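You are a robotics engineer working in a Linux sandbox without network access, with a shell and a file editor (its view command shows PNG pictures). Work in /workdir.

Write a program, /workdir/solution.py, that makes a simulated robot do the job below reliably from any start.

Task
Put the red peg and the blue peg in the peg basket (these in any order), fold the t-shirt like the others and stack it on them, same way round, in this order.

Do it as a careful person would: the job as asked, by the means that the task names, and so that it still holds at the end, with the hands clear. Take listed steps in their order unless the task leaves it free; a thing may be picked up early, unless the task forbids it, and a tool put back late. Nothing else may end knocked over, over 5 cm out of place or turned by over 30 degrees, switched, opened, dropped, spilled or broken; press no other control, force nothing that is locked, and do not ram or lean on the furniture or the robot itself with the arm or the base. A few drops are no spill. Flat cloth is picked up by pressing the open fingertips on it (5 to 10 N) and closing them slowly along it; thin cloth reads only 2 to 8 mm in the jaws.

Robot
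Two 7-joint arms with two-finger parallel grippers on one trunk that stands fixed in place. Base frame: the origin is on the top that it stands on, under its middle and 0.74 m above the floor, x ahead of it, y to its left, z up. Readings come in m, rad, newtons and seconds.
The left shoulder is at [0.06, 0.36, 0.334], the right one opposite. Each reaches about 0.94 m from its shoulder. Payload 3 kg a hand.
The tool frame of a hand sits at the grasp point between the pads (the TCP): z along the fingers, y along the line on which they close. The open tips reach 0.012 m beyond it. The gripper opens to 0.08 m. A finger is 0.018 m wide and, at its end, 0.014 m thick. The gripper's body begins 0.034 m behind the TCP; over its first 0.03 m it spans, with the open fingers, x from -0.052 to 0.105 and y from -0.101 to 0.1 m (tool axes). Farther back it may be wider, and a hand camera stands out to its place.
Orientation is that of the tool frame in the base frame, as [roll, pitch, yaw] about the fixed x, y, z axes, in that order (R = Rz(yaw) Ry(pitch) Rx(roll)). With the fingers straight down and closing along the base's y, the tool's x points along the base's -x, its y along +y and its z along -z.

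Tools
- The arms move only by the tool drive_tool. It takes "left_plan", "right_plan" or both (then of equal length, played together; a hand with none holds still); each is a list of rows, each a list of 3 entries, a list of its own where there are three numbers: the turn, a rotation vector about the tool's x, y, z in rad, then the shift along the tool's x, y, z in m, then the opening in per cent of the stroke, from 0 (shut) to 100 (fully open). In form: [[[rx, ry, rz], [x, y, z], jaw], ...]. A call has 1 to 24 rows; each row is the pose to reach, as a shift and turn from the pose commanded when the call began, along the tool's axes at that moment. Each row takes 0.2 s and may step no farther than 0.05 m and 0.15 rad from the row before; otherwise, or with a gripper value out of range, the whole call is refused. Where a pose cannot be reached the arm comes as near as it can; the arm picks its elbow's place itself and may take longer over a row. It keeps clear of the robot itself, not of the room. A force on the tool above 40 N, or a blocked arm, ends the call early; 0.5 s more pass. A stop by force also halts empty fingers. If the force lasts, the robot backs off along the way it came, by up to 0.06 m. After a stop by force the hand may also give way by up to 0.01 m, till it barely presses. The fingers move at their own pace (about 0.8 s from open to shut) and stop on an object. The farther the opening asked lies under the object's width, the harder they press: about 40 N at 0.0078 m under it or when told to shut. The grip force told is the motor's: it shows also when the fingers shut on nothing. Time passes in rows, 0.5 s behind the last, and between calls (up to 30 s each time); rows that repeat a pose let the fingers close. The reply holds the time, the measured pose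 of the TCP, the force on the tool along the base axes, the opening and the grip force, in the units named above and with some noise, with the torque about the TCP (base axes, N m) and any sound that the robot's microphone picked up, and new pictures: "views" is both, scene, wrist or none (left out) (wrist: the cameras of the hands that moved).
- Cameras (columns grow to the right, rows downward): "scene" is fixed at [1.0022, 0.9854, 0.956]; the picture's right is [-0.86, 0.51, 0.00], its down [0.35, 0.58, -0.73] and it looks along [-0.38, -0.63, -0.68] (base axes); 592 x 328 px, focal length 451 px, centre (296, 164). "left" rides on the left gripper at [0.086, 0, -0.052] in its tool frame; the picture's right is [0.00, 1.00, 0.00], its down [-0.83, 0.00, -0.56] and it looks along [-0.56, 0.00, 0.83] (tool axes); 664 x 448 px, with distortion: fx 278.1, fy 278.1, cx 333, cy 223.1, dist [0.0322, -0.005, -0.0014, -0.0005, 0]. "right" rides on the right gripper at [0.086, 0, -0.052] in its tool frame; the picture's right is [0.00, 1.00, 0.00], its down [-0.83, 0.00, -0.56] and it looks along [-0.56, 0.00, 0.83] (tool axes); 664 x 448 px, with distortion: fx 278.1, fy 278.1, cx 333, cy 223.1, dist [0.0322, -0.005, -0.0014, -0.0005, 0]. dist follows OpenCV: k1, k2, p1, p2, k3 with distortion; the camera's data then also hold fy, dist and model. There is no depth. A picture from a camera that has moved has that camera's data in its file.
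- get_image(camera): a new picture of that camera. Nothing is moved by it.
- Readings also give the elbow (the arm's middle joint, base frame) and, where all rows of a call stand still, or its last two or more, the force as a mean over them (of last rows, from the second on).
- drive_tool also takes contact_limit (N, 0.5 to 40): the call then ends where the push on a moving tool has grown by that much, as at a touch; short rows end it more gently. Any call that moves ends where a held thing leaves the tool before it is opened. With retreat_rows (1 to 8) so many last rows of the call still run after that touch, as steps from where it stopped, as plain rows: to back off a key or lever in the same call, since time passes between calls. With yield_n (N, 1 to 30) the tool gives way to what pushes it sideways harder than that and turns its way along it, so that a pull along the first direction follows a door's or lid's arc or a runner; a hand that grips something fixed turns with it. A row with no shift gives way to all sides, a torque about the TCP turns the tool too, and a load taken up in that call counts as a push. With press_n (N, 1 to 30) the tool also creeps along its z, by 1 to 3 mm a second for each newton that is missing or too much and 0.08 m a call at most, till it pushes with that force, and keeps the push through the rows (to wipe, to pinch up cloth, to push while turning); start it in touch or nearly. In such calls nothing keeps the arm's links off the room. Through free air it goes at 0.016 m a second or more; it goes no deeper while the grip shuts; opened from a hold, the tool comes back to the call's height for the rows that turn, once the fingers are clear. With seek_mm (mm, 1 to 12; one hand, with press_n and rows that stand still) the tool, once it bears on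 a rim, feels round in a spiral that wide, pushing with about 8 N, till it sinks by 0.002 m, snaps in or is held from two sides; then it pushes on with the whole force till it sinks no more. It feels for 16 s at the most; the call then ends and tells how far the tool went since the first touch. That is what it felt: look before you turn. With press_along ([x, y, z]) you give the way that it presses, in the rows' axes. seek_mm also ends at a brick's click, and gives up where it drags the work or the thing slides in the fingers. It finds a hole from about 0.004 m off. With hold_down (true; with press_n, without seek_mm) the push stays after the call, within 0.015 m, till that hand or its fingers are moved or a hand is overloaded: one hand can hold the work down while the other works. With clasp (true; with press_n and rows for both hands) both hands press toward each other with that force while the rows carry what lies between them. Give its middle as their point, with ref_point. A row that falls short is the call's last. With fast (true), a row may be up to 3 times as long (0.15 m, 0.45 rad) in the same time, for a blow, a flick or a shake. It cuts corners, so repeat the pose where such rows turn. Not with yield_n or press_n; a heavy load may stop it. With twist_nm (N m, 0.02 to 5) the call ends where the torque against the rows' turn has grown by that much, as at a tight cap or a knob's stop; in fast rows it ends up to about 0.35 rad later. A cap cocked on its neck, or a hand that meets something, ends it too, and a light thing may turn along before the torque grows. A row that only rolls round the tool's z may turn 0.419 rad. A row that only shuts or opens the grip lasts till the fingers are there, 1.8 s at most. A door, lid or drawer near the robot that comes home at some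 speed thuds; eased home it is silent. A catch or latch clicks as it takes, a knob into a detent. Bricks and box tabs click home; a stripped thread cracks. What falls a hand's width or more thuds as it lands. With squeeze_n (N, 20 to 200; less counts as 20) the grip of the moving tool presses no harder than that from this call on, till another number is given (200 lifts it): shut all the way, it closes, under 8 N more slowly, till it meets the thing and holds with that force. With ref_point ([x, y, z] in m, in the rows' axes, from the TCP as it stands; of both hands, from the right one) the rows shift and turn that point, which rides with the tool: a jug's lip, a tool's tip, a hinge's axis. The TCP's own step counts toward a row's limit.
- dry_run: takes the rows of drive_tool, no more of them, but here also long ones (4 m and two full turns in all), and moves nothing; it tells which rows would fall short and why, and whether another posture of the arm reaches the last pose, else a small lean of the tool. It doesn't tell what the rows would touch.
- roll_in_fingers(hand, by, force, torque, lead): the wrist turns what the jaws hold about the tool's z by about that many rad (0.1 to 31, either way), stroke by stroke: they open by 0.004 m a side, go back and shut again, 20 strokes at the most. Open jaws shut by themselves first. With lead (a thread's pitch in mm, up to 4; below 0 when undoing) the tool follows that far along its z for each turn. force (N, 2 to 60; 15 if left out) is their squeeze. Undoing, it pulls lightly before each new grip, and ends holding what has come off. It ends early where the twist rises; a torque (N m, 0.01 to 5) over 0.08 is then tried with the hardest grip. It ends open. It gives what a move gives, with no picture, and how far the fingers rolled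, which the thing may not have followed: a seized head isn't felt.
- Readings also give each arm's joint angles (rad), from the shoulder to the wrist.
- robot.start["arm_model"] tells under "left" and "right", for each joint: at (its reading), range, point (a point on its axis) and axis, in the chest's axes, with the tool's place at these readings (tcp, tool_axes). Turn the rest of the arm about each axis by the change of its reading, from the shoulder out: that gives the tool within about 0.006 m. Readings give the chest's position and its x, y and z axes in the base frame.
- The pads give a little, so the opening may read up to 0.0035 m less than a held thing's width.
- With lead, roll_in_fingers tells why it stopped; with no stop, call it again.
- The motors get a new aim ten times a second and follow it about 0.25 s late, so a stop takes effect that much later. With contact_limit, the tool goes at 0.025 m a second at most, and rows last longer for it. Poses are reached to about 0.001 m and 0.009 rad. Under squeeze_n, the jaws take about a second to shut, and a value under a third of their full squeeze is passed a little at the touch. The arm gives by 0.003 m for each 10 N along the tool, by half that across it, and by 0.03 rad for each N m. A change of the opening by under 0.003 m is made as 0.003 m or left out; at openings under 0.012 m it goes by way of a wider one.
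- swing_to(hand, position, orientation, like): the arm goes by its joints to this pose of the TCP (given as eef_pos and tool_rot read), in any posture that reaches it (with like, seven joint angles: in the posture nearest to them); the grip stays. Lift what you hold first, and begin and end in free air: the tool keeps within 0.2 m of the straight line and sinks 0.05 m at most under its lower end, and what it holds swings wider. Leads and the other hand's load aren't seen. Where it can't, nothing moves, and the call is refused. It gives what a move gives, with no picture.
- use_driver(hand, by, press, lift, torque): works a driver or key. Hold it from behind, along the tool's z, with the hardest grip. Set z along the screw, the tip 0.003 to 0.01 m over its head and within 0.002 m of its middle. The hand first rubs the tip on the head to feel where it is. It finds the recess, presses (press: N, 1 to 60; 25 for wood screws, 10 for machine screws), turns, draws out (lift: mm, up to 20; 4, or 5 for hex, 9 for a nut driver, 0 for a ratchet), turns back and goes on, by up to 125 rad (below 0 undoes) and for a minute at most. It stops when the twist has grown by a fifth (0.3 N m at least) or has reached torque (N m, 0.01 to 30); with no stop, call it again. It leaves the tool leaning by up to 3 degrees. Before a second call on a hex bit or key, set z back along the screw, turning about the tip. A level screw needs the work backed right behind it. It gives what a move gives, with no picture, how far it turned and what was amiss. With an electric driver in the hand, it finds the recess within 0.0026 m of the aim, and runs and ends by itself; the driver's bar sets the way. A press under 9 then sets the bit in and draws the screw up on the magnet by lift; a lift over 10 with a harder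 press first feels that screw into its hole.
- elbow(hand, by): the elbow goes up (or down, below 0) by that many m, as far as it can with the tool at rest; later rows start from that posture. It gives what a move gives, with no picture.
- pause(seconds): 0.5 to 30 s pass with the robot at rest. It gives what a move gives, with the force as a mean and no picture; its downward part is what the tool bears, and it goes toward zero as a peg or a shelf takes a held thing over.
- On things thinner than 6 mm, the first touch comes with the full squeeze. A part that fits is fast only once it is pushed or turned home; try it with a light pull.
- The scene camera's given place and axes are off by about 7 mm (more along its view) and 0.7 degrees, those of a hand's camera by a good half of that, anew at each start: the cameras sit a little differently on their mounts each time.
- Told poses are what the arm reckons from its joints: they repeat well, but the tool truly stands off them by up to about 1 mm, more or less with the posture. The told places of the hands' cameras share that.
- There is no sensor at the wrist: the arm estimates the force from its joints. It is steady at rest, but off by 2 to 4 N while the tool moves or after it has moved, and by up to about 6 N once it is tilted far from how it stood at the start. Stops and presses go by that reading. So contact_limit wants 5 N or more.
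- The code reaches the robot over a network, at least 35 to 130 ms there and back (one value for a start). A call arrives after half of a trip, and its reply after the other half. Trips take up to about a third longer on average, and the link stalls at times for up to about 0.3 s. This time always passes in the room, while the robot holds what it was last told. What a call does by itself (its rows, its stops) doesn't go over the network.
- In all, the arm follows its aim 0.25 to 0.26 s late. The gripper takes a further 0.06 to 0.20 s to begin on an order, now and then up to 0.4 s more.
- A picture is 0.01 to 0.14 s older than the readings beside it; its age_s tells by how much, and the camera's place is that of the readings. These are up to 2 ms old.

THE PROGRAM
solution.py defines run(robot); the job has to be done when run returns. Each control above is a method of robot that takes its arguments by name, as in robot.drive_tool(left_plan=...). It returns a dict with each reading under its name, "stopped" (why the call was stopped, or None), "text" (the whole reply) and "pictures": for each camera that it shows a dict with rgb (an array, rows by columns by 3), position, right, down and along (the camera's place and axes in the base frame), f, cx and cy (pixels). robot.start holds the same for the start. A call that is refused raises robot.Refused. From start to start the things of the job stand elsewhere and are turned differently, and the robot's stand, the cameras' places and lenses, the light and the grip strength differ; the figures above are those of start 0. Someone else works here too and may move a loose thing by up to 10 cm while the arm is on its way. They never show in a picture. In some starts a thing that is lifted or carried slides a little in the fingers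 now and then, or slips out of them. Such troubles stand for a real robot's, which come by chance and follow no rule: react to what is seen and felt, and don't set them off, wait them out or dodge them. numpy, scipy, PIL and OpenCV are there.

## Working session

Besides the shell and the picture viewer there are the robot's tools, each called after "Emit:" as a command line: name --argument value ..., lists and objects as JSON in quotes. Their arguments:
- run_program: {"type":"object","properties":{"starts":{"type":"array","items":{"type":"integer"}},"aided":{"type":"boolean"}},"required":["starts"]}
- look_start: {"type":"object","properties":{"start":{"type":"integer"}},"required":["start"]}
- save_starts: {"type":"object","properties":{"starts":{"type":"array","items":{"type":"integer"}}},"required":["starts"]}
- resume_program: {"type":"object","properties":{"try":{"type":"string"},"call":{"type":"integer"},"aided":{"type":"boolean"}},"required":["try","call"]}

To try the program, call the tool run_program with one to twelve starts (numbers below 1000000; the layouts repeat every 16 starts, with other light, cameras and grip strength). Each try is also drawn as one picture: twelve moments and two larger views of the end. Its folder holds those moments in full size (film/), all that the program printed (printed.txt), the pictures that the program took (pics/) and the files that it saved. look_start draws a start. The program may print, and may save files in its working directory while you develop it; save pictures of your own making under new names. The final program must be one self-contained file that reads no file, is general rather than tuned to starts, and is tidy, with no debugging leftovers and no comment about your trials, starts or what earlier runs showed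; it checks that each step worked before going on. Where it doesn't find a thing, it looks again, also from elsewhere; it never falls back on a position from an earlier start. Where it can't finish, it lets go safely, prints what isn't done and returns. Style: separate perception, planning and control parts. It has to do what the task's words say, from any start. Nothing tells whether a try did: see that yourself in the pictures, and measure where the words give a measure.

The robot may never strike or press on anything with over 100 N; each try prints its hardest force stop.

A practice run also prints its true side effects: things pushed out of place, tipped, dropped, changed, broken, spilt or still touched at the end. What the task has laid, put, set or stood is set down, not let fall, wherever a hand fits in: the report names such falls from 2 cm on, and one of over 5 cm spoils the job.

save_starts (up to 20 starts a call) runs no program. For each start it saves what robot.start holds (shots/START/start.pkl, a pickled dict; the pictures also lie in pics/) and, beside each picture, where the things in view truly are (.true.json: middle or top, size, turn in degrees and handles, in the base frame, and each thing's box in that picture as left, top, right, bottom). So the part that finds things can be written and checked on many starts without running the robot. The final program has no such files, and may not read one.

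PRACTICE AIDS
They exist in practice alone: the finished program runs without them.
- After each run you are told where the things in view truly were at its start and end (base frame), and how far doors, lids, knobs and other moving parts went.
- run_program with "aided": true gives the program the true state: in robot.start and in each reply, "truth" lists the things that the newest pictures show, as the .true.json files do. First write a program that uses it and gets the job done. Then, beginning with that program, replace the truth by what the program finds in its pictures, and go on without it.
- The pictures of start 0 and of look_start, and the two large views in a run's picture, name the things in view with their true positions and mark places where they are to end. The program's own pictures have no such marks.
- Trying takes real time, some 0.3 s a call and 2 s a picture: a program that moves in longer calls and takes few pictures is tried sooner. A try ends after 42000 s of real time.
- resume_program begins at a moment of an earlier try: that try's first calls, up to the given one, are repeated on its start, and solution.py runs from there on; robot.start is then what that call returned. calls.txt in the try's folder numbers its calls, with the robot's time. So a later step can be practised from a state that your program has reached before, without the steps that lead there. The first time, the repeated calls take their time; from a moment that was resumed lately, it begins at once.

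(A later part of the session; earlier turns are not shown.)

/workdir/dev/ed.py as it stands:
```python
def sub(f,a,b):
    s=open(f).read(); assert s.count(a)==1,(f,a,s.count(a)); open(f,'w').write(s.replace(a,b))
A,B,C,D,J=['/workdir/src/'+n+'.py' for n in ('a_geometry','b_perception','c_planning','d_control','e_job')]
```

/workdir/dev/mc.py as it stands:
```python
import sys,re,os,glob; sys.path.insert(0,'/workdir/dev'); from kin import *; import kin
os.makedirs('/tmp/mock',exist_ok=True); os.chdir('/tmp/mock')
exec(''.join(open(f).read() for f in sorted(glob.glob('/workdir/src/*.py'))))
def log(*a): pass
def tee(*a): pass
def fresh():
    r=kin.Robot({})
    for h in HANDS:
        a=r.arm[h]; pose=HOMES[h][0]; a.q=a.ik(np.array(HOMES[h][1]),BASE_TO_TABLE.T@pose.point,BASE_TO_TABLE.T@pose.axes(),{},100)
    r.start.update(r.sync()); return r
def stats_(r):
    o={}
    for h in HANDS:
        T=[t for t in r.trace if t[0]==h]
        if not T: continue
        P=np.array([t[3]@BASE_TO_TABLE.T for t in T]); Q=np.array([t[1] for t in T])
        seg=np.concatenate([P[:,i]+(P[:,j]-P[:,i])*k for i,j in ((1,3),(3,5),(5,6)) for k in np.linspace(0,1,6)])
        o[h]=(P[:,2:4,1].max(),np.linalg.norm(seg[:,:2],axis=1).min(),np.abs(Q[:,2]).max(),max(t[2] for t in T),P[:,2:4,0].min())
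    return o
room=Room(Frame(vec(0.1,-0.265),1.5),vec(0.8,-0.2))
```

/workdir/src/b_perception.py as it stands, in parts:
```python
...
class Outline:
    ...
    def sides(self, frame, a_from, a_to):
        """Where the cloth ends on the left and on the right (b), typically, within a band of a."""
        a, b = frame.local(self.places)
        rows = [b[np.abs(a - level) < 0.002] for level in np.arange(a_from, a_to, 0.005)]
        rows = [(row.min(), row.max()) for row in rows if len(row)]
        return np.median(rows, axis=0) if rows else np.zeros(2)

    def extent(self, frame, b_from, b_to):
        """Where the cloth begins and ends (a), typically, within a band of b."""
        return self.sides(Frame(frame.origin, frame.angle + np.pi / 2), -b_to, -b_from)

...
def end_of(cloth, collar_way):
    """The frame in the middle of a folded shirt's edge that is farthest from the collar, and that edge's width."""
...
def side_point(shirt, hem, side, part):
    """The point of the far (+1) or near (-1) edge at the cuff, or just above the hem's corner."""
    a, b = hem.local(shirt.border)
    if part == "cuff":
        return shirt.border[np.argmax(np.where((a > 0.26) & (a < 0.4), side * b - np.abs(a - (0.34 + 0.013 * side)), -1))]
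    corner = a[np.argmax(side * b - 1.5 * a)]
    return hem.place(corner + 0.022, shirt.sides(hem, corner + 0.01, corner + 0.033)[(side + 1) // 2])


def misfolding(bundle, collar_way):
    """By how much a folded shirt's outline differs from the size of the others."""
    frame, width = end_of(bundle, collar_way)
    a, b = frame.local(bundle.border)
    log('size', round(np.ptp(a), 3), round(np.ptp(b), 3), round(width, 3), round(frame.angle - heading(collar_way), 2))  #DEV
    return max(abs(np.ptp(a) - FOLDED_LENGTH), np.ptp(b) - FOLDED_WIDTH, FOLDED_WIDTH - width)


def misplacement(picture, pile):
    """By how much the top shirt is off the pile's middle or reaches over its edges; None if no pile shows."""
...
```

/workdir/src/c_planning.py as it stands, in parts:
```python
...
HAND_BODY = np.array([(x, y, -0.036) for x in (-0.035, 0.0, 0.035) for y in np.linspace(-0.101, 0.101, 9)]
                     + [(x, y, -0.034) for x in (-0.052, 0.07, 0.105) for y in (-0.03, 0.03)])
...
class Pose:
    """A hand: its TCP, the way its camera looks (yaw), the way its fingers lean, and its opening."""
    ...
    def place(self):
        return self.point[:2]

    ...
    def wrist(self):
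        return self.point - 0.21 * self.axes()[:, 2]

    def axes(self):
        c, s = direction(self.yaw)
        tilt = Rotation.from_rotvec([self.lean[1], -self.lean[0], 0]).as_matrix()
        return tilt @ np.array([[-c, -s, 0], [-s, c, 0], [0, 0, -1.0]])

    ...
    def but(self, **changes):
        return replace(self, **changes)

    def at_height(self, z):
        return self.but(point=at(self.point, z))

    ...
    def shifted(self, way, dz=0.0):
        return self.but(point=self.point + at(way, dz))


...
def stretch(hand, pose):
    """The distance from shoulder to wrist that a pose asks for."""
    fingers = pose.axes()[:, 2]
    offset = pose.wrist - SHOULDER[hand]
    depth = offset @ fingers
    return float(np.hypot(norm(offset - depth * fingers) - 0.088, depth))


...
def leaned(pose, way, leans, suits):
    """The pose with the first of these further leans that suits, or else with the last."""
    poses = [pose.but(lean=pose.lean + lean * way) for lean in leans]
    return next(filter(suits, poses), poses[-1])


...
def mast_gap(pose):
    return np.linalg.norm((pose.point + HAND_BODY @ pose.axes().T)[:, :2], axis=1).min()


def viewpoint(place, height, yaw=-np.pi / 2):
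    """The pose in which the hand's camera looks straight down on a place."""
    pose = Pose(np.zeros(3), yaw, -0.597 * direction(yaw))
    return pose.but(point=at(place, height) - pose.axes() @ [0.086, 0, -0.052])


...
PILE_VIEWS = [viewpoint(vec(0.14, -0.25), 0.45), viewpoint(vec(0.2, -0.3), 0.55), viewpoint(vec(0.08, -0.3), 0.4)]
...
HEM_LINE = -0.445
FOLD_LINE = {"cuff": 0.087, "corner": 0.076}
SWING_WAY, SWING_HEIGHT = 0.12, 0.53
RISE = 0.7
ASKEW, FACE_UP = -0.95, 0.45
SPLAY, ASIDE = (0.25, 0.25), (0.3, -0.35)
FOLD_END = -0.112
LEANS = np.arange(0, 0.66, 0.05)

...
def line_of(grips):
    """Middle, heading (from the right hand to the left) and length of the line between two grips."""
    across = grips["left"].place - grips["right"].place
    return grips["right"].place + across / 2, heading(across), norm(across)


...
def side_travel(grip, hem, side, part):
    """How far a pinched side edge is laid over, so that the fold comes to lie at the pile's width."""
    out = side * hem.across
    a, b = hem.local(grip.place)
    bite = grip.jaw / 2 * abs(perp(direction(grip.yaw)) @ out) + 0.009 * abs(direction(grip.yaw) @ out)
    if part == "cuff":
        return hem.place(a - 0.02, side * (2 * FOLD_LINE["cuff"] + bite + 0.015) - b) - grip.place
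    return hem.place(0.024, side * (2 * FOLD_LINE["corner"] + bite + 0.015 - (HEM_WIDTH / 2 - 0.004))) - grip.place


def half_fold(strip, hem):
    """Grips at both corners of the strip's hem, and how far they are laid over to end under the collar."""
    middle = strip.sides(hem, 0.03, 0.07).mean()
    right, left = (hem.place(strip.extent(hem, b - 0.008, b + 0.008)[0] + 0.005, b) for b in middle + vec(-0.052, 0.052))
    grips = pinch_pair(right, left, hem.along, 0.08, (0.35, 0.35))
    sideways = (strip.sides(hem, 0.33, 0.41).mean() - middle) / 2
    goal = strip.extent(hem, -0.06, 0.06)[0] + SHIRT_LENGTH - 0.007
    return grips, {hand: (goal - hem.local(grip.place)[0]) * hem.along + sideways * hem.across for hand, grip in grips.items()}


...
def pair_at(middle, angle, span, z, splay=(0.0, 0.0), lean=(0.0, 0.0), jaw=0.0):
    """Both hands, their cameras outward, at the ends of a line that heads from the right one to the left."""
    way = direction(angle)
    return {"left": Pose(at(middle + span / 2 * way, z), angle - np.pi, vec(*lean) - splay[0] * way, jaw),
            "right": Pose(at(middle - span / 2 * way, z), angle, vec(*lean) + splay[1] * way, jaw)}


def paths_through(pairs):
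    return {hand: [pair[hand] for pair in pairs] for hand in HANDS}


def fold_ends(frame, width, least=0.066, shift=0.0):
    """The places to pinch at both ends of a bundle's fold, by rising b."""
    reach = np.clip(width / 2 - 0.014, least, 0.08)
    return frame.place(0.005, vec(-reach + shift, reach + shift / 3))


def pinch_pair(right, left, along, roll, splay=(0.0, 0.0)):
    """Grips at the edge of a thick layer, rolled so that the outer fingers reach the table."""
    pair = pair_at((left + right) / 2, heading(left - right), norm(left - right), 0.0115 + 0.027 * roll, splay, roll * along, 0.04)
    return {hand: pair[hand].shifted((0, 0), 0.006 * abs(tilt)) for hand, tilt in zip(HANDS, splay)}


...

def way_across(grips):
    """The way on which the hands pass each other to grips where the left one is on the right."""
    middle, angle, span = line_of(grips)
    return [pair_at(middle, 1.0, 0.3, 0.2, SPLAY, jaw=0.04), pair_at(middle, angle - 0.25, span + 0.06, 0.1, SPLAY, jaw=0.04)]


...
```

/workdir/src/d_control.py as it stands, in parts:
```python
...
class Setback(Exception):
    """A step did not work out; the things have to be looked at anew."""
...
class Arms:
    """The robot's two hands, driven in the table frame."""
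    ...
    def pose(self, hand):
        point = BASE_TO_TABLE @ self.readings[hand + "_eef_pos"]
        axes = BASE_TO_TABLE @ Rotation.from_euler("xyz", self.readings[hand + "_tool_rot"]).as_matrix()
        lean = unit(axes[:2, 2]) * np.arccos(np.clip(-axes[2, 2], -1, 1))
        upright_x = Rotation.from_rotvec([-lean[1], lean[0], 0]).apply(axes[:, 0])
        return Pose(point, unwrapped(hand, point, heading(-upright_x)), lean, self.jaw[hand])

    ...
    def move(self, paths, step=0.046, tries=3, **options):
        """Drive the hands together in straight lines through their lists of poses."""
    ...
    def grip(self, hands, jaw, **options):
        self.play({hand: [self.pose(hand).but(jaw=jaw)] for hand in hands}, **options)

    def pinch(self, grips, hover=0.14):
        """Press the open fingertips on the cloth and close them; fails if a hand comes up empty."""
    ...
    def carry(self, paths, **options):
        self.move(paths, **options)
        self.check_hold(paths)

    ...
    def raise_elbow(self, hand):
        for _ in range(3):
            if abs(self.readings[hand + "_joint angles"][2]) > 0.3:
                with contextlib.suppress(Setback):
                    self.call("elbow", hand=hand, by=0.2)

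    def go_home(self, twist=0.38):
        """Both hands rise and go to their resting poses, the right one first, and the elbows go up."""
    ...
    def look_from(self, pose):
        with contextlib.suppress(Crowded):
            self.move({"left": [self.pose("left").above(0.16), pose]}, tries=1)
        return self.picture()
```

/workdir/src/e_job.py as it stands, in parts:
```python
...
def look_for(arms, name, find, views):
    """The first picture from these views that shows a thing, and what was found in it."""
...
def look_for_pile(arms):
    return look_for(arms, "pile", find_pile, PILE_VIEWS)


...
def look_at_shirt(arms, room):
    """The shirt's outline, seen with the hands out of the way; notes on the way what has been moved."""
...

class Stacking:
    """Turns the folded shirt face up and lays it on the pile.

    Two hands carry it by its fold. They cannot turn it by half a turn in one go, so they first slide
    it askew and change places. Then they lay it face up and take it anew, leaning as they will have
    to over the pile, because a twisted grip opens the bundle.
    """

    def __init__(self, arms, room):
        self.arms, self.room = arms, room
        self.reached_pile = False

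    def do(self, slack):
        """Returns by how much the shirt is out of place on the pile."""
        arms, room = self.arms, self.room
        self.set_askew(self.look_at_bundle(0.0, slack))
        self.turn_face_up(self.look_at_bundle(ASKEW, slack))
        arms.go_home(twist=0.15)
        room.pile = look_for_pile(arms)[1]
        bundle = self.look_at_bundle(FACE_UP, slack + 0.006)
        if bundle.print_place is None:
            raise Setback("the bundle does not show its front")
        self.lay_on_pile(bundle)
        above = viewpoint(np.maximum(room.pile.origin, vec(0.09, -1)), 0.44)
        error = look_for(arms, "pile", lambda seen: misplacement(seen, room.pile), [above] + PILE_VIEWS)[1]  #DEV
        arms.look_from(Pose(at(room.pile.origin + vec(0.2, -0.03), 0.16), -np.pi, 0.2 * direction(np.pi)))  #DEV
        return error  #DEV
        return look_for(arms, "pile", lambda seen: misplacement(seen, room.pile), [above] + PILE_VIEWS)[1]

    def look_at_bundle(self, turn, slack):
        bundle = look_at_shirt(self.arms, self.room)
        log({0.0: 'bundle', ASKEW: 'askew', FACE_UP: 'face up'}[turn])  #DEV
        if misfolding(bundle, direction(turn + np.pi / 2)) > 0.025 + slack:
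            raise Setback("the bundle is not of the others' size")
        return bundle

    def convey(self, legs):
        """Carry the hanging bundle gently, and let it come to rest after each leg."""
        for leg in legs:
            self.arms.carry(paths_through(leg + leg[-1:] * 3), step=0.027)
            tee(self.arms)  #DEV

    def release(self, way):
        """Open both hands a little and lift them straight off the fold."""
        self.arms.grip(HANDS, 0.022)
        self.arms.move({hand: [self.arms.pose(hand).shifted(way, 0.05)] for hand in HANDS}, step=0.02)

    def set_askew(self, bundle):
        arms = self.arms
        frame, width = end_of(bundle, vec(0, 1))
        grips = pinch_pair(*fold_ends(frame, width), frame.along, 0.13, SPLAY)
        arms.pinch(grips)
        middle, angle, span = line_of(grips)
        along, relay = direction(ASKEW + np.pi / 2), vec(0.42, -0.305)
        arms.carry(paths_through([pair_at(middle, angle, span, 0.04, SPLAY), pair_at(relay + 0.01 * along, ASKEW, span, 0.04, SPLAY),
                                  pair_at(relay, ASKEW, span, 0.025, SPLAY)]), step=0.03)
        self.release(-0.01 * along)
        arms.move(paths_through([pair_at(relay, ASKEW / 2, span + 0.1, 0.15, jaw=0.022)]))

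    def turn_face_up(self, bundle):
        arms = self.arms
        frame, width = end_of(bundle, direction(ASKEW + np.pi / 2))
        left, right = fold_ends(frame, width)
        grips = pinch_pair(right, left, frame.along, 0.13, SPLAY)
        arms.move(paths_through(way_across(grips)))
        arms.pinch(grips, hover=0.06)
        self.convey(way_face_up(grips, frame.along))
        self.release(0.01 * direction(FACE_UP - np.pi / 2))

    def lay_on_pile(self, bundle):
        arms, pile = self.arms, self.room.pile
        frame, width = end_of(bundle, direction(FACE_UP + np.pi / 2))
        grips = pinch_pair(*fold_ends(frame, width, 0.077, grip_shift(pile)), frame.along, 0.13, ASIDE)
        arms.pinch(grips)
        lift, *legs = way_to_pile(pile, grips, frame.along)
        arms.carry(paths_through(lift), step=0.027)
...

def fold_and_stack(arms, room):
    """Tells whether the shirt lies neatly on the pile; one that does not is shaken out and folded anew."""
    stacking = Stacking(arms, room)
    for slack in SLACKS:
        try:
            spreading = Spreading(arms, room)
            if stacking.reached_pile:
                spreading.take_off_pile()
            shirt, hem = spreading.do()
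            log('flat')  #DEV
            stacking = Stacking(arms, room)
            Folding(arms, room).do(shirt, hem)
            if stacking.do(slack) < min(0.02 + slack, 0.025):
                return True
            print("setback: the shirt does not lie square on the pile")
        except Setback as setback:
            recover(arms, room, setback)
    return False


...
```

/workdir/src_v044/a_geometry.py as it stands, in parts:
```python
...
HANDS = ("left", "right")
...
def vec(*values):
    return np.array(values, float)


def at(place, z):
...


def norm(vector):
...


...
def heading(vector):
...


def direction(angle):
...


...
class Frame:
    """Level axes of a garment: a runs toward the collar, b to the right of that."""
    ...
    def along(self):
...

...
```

```bash
cd /workdir && cp -r src src_v047 && python3 - <<'E'
exec(open('dev/ed.py').read())
s=open(C).read()
i=s.index('def fold_ends('); 
s=s[:i]+'''def pinch_pair(right, left, inward, roll, splay, jaw):
    """Grips at the edge of a thick layer, rolled so that the outer fingers reach the table."""
    pair = pair_at((left + right) / 2, heading(left - right), norm(left - right), 0.0115 + 0.027 * roll, splay, roll * inward, jaw)
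    return {hand: pair[hand].shifted((0, 0), 0.006 * abs(tilt)) for hand, tilt in zip(HANDS, splay)}


def collar_grips(bundle, frame):
    """Grips on both sides of the collar that take the shoulders and the hem together."""
    middle = bundle.sides(frame, 0.14, 0.19).mean()
    ends = [frame.place(bundle.extent(frame, b - 0.012, b + 0.012)[1] - 0.009, b) for b in middle + vec(-0.066, 0.066)]
    right, left = ends if frame.along[1] > 0 else ends
    return pinch_pair(right, left, -frame.along, 0.13, SPLAY, 0.046)


def over_pile(pile, a, b, z, span, ahead):
    """Both hands abreast over the pile; their fingers lean ahead, and aside to give the right arm room."""
    pair = pair_at(pile.place(a, b), pile.angle - np.pi / 2, span, z, (5 * max(0.165 - span, 0), 0), ahead * pile.along)
    right = leaned(pair["right"], -pile.across, np.arange(0.1, 0.79, 0.02), lambda pose: stretch("right", pose) > 0.228)
    return {"left": pair["left"].but(lean=pair["left"].lean + right.lean - pair["right"].lean), "right": right}


def laying_path(pile, span):
    """Let the hanging bundle down just before the pile and draw it on; the right arm clears mast and shoulder."""
    def path(first, last):
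        stations = [(-0.135, 0.33, first), *np.linspace((-0.135, 0.27, first), (COLLAR_END, 0.073, last), 6)]
        return [over_pile(pile, a, 0, z, span, ahead) for a, z, ahead in stations]

    def cost(choice):
        rights = [pair["right"] for pair in path(*choice)]
        cramped = 4 * max(0.052 - min(map(mast_gap, rights)), 0) + max(0.228 - min(stretch("right", pose) for pose in rights), 0)
        asides = [-pose.lean @ pile.across for pose in rights]
        return 20 * cramped + 0.3 * abs(choice[0]) + 0.5 * abs(choice[1] + 0.2) + max(asides) + asides[-1]

    best = min(itertools.product(np.arange(-0.3, 0.46, 0.15), np.arange(-0.2, 0.31, 0.1)), key=cost)
    log('lay', np.round(best, 2), round(min(stretch("right", pair["right"]) for pair in path(*best)), 3), round(min(mast_gap(pair["right"]) for pair in path(*best)), 3), [round(float(-pair["right"].lean @ pile.across), 2) for pair in path(*best)])  #DEV
    return [over_pile(pile, -0.135, 0.08, 0.33, span, best[0] / 2)] + path(*best)


def way_across(grips):
    """The way on which the hands pass each other to grips where the left one is on the right."""
    middle, angle, span = line_of(grips)
    return [pair_at(middle, 1.0, 0.3, 0.2, SPLAY, jaw=0.046), pair_at(middle, angle - 0.25, span + 0.06, 0.1, SPLAY, jaw=0.046)]


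def way_face_up(grips, inward):
    """The legs of the way on which two hands lift the bundle by its collar end and lay it askew on its other side."""
    middle, angle, span = line_of(grips)
    behind = direction(-0.65 + np.pi / 2)
    lift = [pair_at(place, turn, span, z, SPLAY) for place, turn, z in (
        (middle + 0.02 * inward, angle, 0.08), (middle + 0.06 * inward, angle, 0.2), (middle + 0.06 * inward, angle - 0.2, 0.28),
        (RELAY + 0.27 * behind, -0.65, 0.28))]
    lay = [pair_at(RELAY + way * behind, turn, span, z, SPLAY, lean * behind) for way, turn, z, lean in (
        (0.25, -0.65, 0.225, 0.0), (0.17, -0.65, 0.18, 0.1), (0.08, -0.7, 0.1, 0.2), (0.025, -0.8, 0.04, 0.2), (0.0, ASKEW, 0.026, 0.2))]
    return [lift, lay]


def way_to_pile(pile, grips, inward):
    """The legs of the way on which two hands lift the bundle by its collar end, turn it and lay it on the pile."""
    middle, angle, span = line_of(grips)
    turn = [pair_at(place, turn, span, z, SPLAY) for place, turn, z in (
        (middle + 0.02 * inward, angle - 0.1, 0.08), (middle + 0.06 * inward, 1.7, 0.2), (vec(0.44, -0.23), 1.3, 0.32),
        (vec(0.385, -0.16), 0.45, 0.32), (vec(0.34, -0.4), 0.2, 0.32))]
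    lay = laying_path(pile, span)
    return [turn, lay[:3], lay[3:]]
'''
s=s.replace("    right, left = ends if frame.along[1] > 0 else ends\n    return pinch_pair(right, left, -frame.along","    return pinch_pair(*ends, -frame.along")
open(C,'w').write(s)
sub(C,'''ASKEW, FACE_UP = -0.95, 0.45
SPLAY, ASIDE = (0.25, 0.25), (0.3, -0.35)
FOLD_END = -0.112
''','''RELAY, ASKEW = vec(0.425, -0.3), -0.95
SPLAY = (0.3, 0.3)
COLLAR_END = 0.096
''')
sub(C,'hem.along, 0.08, (0.35, 0.35))','hem.along, 0.08, (0.35, 0.35), 0.04)')
sub(C,'"cuff": 0.087, "corner": 0.076','"cuff": 0.086, "corner": 0.079')
sub(C,'hem.place(a - 0.02, side','hem.place(a - 0.011 + 0.007 * side, side')
sub(B,"side * b - np.abs(a - (0.34 + 0.013 * side)), -1))]","side * b - 0.7 * np.abs(a - 0.322), -1))]")
sub(C,'''    return np.linalg.norm((pose.point + HAND_BODY @ pose.axes().T)[:, :2], axis=1).min()''','''    body = np.vstack([HAND_BODY, HAND_BODY - [0, 0, 0.06]])
    return min(np.linalg.norm((pose.point + body @ pose.axes().T)[:, :2], axis=1).min(), norm(pose.wrist[:2]) - 0.08)''')
s=open(J).read()
i=s.index('class Stacking:'); j=s.index('def fold_and_stack(')
s=s[:i]+'''class Stacking:
    """Turns the folded shirt face up and lays it on the pile.

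    Two hands carry it by its open end, which keeps its layers together. They cannot turn it by half
    a turn in one go, so they lay it down askew in between and change places.
    """

    def __init__(self, arms, room):
        self.arms, self.room = arms, room
        self.reached_pile = False

    def do(self, slack):
        """Returns by how much the shirt is out of place on the pile."""
        arms, room = self.arms, self.room
        self.turn_face_up(*self.look_at_bundle(np.pi / 2, slack))
        arms.go_home()
        room.pile = look_for_pile(arms)[1]
        bundle, frame = self.look_at_bundle(ASKEW - np.pi / 2, slack)
        if bundle.print_place is None:
            raise Setback("the bundle does not show its front")
        self.lay_on_pile(bundle, frame)
        above = viewpoint(np.maximum(room.pile.origin, vec(0.09, -1)), 0.44)
        error = look_for(arms, "pile", lambda seen: misplacement(seen, room.pile), [above] + PILE_VIEWS)[1]  #DEV
        arms.look_from(Pose(at(room.pile.origin + vec(0.2, -0.03), 0.16), -np.pi, 0.2 * direction(np.pi)))  #DEV
        return error  #DEV
        return look_for(arms, "pile", lambda seen: misplacement(seen, room.pile), [above] + PILE_VIEWS)[1]

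    def look_at_bundle(self, collar_heading, slack):
        bundle = look_at_shirt(self.arms, self.room)
        log('bundle' if collar_heading > 0 else 'face up')  #DEV
        if misfolding(bundle, direction(collar_heading)) > 0.025 + slack:
            raise Setback("the bundle is not of the others' size")
        return bundle, end_of(bundle, direction(collar_heading))[0]

    def convey(self, poses):
        """Carry the hanging bundle gently, and let it come to rest."""
        self.arms.carry(paths_through(poses + poses[-1:] * 3), step=0.027)
        tee(self.arms)  #DEV

    def turn_face_up(self, bundle, frame):
        arms = self.arms
        grips = collar_grips(bundle, frame)
        arms.pinch(grips)
        for leg in way_face_up(grips, -frame.along):
            self.convey(leg)
        arms.grip(HANDS, 0.022)
        arms.move({hand: [arms.pose(hand).shifted(0.025 * direction(ASKEW - np.pi / 2), 0.012)] for hand in HANDS}, step=0.015)
        arms.move(paths_through([pair_at(RELAY, ASKEW / 2, 0.25, 0.15, jaw=0.022)]))
        tee(arms, 'face up')  #DEV

    def lay_on_pile(self, bundle, frame):
        arms, pile = self.arms, self.room.pile
        grips = collar_grips(bundle, frame)
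        turn, approach, lay = way_to_pile(pile, grips, -frame.along)
        arms.move(paths_through(way_across(grips)))
        arms.pinch(grips, hover=0.06)
        self.convey(turn)
        arms.raise_elbow("left")
        self.reached_pile = True
        self.convey(approach)
        self.convey(lay)
        arms.grip(HANDS, 0.022)
        arms.move({hand: way_off(arms.pose(hand), pile.along) for hand in HANDS}, step=0.015)
        arms.go_home()
        tee(arms, 'piled')  #DEV


'''+s[j:]
open(J,'w').write(s)
sub(C,'''def way_across(grips)''','''def way_off(pose, way):
    """The opened fingers tip ahead, so that the edge they held falls forward, and rise."""
    tipped = pose.but(lean=pose.lean + 0.3 * way)
    return [tipped.shifted(0.022 * way, 0.012), tipped.shifted(0.01 * way, 0.05), tipped.shifted(-0.09 * way, 0.08)]


def way_across(grips)''')
E
cat > /tmp/m3.py <<'E'
exec(open('/workdir/dev/mc.py').read())
def log(*a): print(*a,end=' ')
P=[(.114,-.274,82),(.105,-.274,104),(.093,-.249,84),(.038,-.259,63),(.061,-.272,90),(.089,-.249,98),(.06,-.248,67),(.104,-.245,97),(-.005,-.243,88),(.12,-.269,67),(.126,-.254,72),(.018,-.255,104)]
q=lambda r: ','.join(f'{x:.1f}' for x in r.arm['left'].q[[1,2,5,6]])+'/'+','.join(f'{x:.1f}' for x in r.arm['right'].q[[1,2,3]])
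r=fresh(); arms=Arms(r); g=pinch_pair(vec(0.39,-0.115),vec(0.522,-0.115),vec(0,-1),0.13,SPLAY,0.046)
arms.move({h: [g[h].at_height(0.14), g[h]] for h in HANDS}); print(q(r))
for leg in way_face_up(g,vec(0,-1)):
    for p in leg: arms.move(paths_through([p]),step=0.027); print(q(r),round(stretch('right',p['right']),2),end='  ')
print()
for u,v,deg in P:
    r=fresh(); arms=Arms(r); pile = Frame(vec(u, v), np.radians(deg)); inw=direction(ASKEW+np.pi/2)
    g=pair_at(RELAY,ASKEW+np.pi,0.132,0.02,SPLAY,0.13*inw); arms.move(paths_through(way_across(g)+[g])); out=[]
    for leg in way_to_pile(pile, g, inw):
        arms.move(paths_through(leg), step=0.027); out.append(q(r))
    off={h:way_off(arms.pose(h),pile.along) for h in HANDS}; low=(leg[-1]['left'].point+HAND_BODY@leg[-1]['left'].axes().T)[:,2].min()
    print(u,deg,'off gap',round(min(map(mast_gap,off['right'])),3),round(min(map(mast_gap,off['left']+[leg[-1]['left']])),3),'low',round(low,3),'\n   ',' '.join(out), [np.round(stats_(r)[h][1],2).item() for h in HANDS])
E
python3 /tmp/m3.py
```

```text
0.4,-0.1,0.4,-3.1/0.8,0.3,1.9
0.2,-0.2,0.6,-2.6/0.6,0.4,2.1 0.49  -0.0,-0.3,0.9,-2.4/0.4,0.7,2.2 0.47  -0.1,-0.3,1.2,-2.5/0.2,0.8,2.1 0.49  0.0,-0.4,1.3,-3.1/0.8,0.6,1.1 0.68  0.1,-0.4,1.2,-3.1/0.8,0.5,1.3 0.66  0.3,-0.3,1.1,-2.9/0.6,0.6,1.7 0.57  0.5,-0.2,1.1,-2.7/0.6,0.4,2.0 0.5  0.7,-0.2,1.0,-2.7/0.7,0.3,2.1 0.48  0.8,-0.1,1.1,-2.8/0.7,0.2,2.1 0.48  
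lay [ 0.  -0.2] 0.228 0.072 [0.1, 0.1, 0.14, 0.22, 0.2, 0.12, 0.1] 0.114 82 off gap 0.068 0.197 low 0.072 
    0.4,-1.1,1.3,-2.0/-0.2,0.0,2.5 0.5,-0.9,1.2,-2.0/-0.8,0.1,2.9 0.3,-0.7,0.4,-2.8/0.0,0.8,2.9 [0.18, 0.17]
lay [ 0.  -0.2] 0.23 0.076 [0.1, 0.1, 0.1, 0.22, 0.3, 0.32, 0.26] 0.105 104 off gap 0.077 0.116 low 0.055 
    0.4,-1.1,1.3,-2.0/-0.2,0.0,2.5 0.4,-1.1,1.0,-1.7/-0.6,0.0,2.8 0.3,-0.8,0.4,-2.7/-0.1,0.7,3.0 [0.15, 0.18]
lay [0.  0.1] 0.228 0.052 [0.1, 0.1, 0.24, 0.32, 0.34, 0.3, 0.18] 0.093 84 off gap 0.05 0.172 low 0.066 
    0.4,-1.1,1.3,-2.0/-0.2,0.0,2.5 0.4,-1.0,1.1,-1.9/-0.9,0.1,3.0 0.3,-0.8,0.7,-2.3/-0.0,0.5,3.0 [0.18, 0.16]
lay [-0.3 -0.1] 0.228 0.056 [0.1, 0.46, 0.54, 0.54, 0.5, 0.36, 0.12] 0.038 63 off gap 0.056 0.193 low 0.073 
    0.4,-1.1,1.3,-2.0/-0.2,0.0,2.5 0.5,-0.7,1.2,-2.4/-1.0,0.3,3.0 0.4,-0.7,0.6,-2.7/-0.1,1.0,3.0 [0.16, 0.15]
lay [ 0.  -0.2] 0.228 0.059 [0.1, 0.12, 0.32, 0.42, 0.46, 0.42, 0.28] 0.061 90 off gap 0.057 0.127 low 0.052 
    0.4,-1.1,1.3,-2.0/-0.2,0.0,2.5 0.5,-0.9,1.1,-1.8/-1.0,0.0,3.0 0.3,-0.7,0.5,-2.8/-0.1,0.7,3.0 [0.16, 0.16]
lay [ 0.  -0.1] 0.229 0.054 [0.1, 0.1, 0.16, 0.28, 0.34, 0.32, 0.24] 0.089 98 off gap 0.049 0.115 low 0.06 
    0.4,-1.1,1.3,-2.0/-0.2,0.0,2.5 0.4,-1.1,1.0,-1.7/-0.8,0.1,2.9 0.2,-0.8,0.4,-2.5/-0.1,0.7,3.0 [0.16, 0.15]
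lay [-0.15 -0.1 ] 0.228 0.055 [0.1, 0.36, 0.44, 0.46, 0.4, 0.26, 0.1] 0.06 67 off gap 0.056 0.189 low 0.075 
    0.4,-1.1,1.3,-2.0/-0.2,0.0,2.5 0.5,-0.8,1.2,-2.2/-1.0,0.2,3.0 0.3,-0.7,0.5,-2.6/-0.0,0.9,2.9 [0.17, 0.14]
lay [ 0.  -0.1] 0.228 0.052 [0.1, 0.1, 0.12, 0.22, 0.26, 0.24, 0.14] 0.104 97 off gap 0.048 0.128 low 0.071 
    0.4,-1.1,1.3,-2.0/-0.2,0.0,2.5 0.3,-1.1,1.0,-1.7/-0.8,0.1,2.9 0.2,-0.8,0.3,-2.4/-0.0,0.7,3.0 [0.16, 0.15]
lay [0.  0.2] 0.227 0.053 [0.1, 0.46, 0.64, 0.76, 0.78, 0.78, 0.7] -0.005 88 off gap 0.046 0.1 low 0.01 
    0.4,-1.1,1.3,-2.0/-0.2,0.0,2.5 0.4,-0.8,1.1,-2.0/-1.0,0.1,3.0 0.4,-0.7,1.1,-2.5/0.0,0.6,2.9 [0.16, 0.17]
lay [ 0.  -0.2] 0.228 0.078 [0.1, 0.12, 0.2, 0.2, 0.12, 0.1, 0.1] 0.12 67 off gap 0.075 0.247 low 0.072 
    0.4,-1.1,1.3,-2.0/-0.2,0.0,2.5 0.6,-0.8,1.3,-2.1/-1.0,0.1,3.0 0.3,-0.7,0.5,-2.9/0.2,0.8,2.8 [0.17, 0.18]
lay [ 0.  -0.2] 0.228 0.068 [0.1, 0.1, 0.16, 0.16, 0.1, 0.1, 0.1] 0.126 72 off gap 0.067 0.231 low 0.072 
    0.4,-1.1,1.3,-2.0/-0.2,0.0,2.5 0.5,-0.9,1.2,-2.1/-0.9,0.1,3.0 0.3,-0.7,0.5,-2.9/0.2,0.8,2.7 [0.18, 0.17]
lay [ 0.  -0.1] 0.229 0.056 [0.1, 0.2, 0.44, 0.6, 0.66, 0.66, 0.58] 0.018 104 off gap 0.056 0.052 low 0.024 
    0.4,-1.1,1.3,-2.0/-0.2,0.0,2.5 0.3,-1.0,0.9,-1.6/-1.0,0.0,3.0 0.3,-0.7,0.7,-2.8/-0.1,0.7,3.0 [0.14, 0.16]
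```

```bash
cd /workdir && ls && wc -l src/*.py && cat src/a_geometry.py
```

```text
__pycache__
dev
pics
runs
shots
solution.py
src
src_v012
src_v029
src_v032
src_v039
src_v044
src_v047
start0
view
   93 src/a_geometry.py
  338 src/b_perception.py
  404 src/c_planning.py
  176 src/d_control.py
  447 src/e_job.py
 1458 total
"""Put two pegs in their basket, fold a t-shirt and stack it on the folded ones.

Everything is reckoned in the table frame: u runs along the table's front edge from the pile to
the peg tray, v from that edge toward the robot, z up from the table top.
"""
import contextlib
import itertools
from dataclasses import dataclass, field, replace

import cv2
import numpy as np
from scipy import ndimage, optimize, signal, stats
from scipy.spatial.transform import Rotation

# ======================================================================================
# Geometry and sizes (m, rad)
# ======================================================================================

BASE_TO_TABLE = Rotation.from_euler("z", -np.pi / 4).as_matrix()
HANDS = ("left", "right")
SHOULDER = {"left": BASE_TO_TABLE @ [0.06, 0.36, 0.334], "right": BASE_TO_TABLE @ [0.06, -0.36, 0.334]}
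FRONT_EDGE = -0.46
OPEN = 0.08

HEM_WIDTH, SHIRT_LENGTH = 0.345, 0.465
FOLDED_WIDTH, FOLDED_LENGTH = 0.19, 0.228
PILE_TOP = 0.051
BOARD_WIDTH, BOARD_LENGTH = 0.25, 0.3
PRINT_FROM_COLLAR = 0.18
BASKET_RADIUS, BASKET_RIM, BASKET_FLOOR = 0.057, 0.056, 0.015
PEG_MIDDLE = 0.019


def vec(*values):
    return np.array(values, float)


def at(place, z):
    return vec(place[0], place[1], z)


def norm(vector):
    return float(np.linalg.norm(vector))


def unit(vector):
    return np.asarray(vector, float) / (norm(vector) + 1e-12)


def heading(vector):
    return float(np.arctan2(vector[1], vector[0]))


def direction(angle):
    return vec(np.cos(angle), np.sin(angle))


def perp(vector):
    return vec(-vector[1], vector[0])


def wrap(angle):
    return (angle + np.pi) % (2 * np.pi) - np.pi


@dataclass
class Frame:
    """Level axes of a garment: a runs toward the collar, b to the right of that."""
    origin: np.ndarray
    angle: float

    @property
    def along(self):
        return direction(self.angle)

    @property
    def across(self):
        return -perp(self.along)

    def place(self, a, b):
        return self.origin + np.multiply.outer(a, self.along) + np.multiply.outer(b, self.across)

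    def local(self, places):
        return (places - self.origin) @ self.along, (places - self.origin) @ self.across

    def encloses(self, places, length, width):
        a, b = self.local(places)
        return (np.abs(a) < length / 2) & (np.abs(b) < width / 2)

    def corners(self, length, width):
        return self.place(vec(-1, -1, 1, 1) * length / 2, vec(-1, 1, 1, -1) * width / 2)
```

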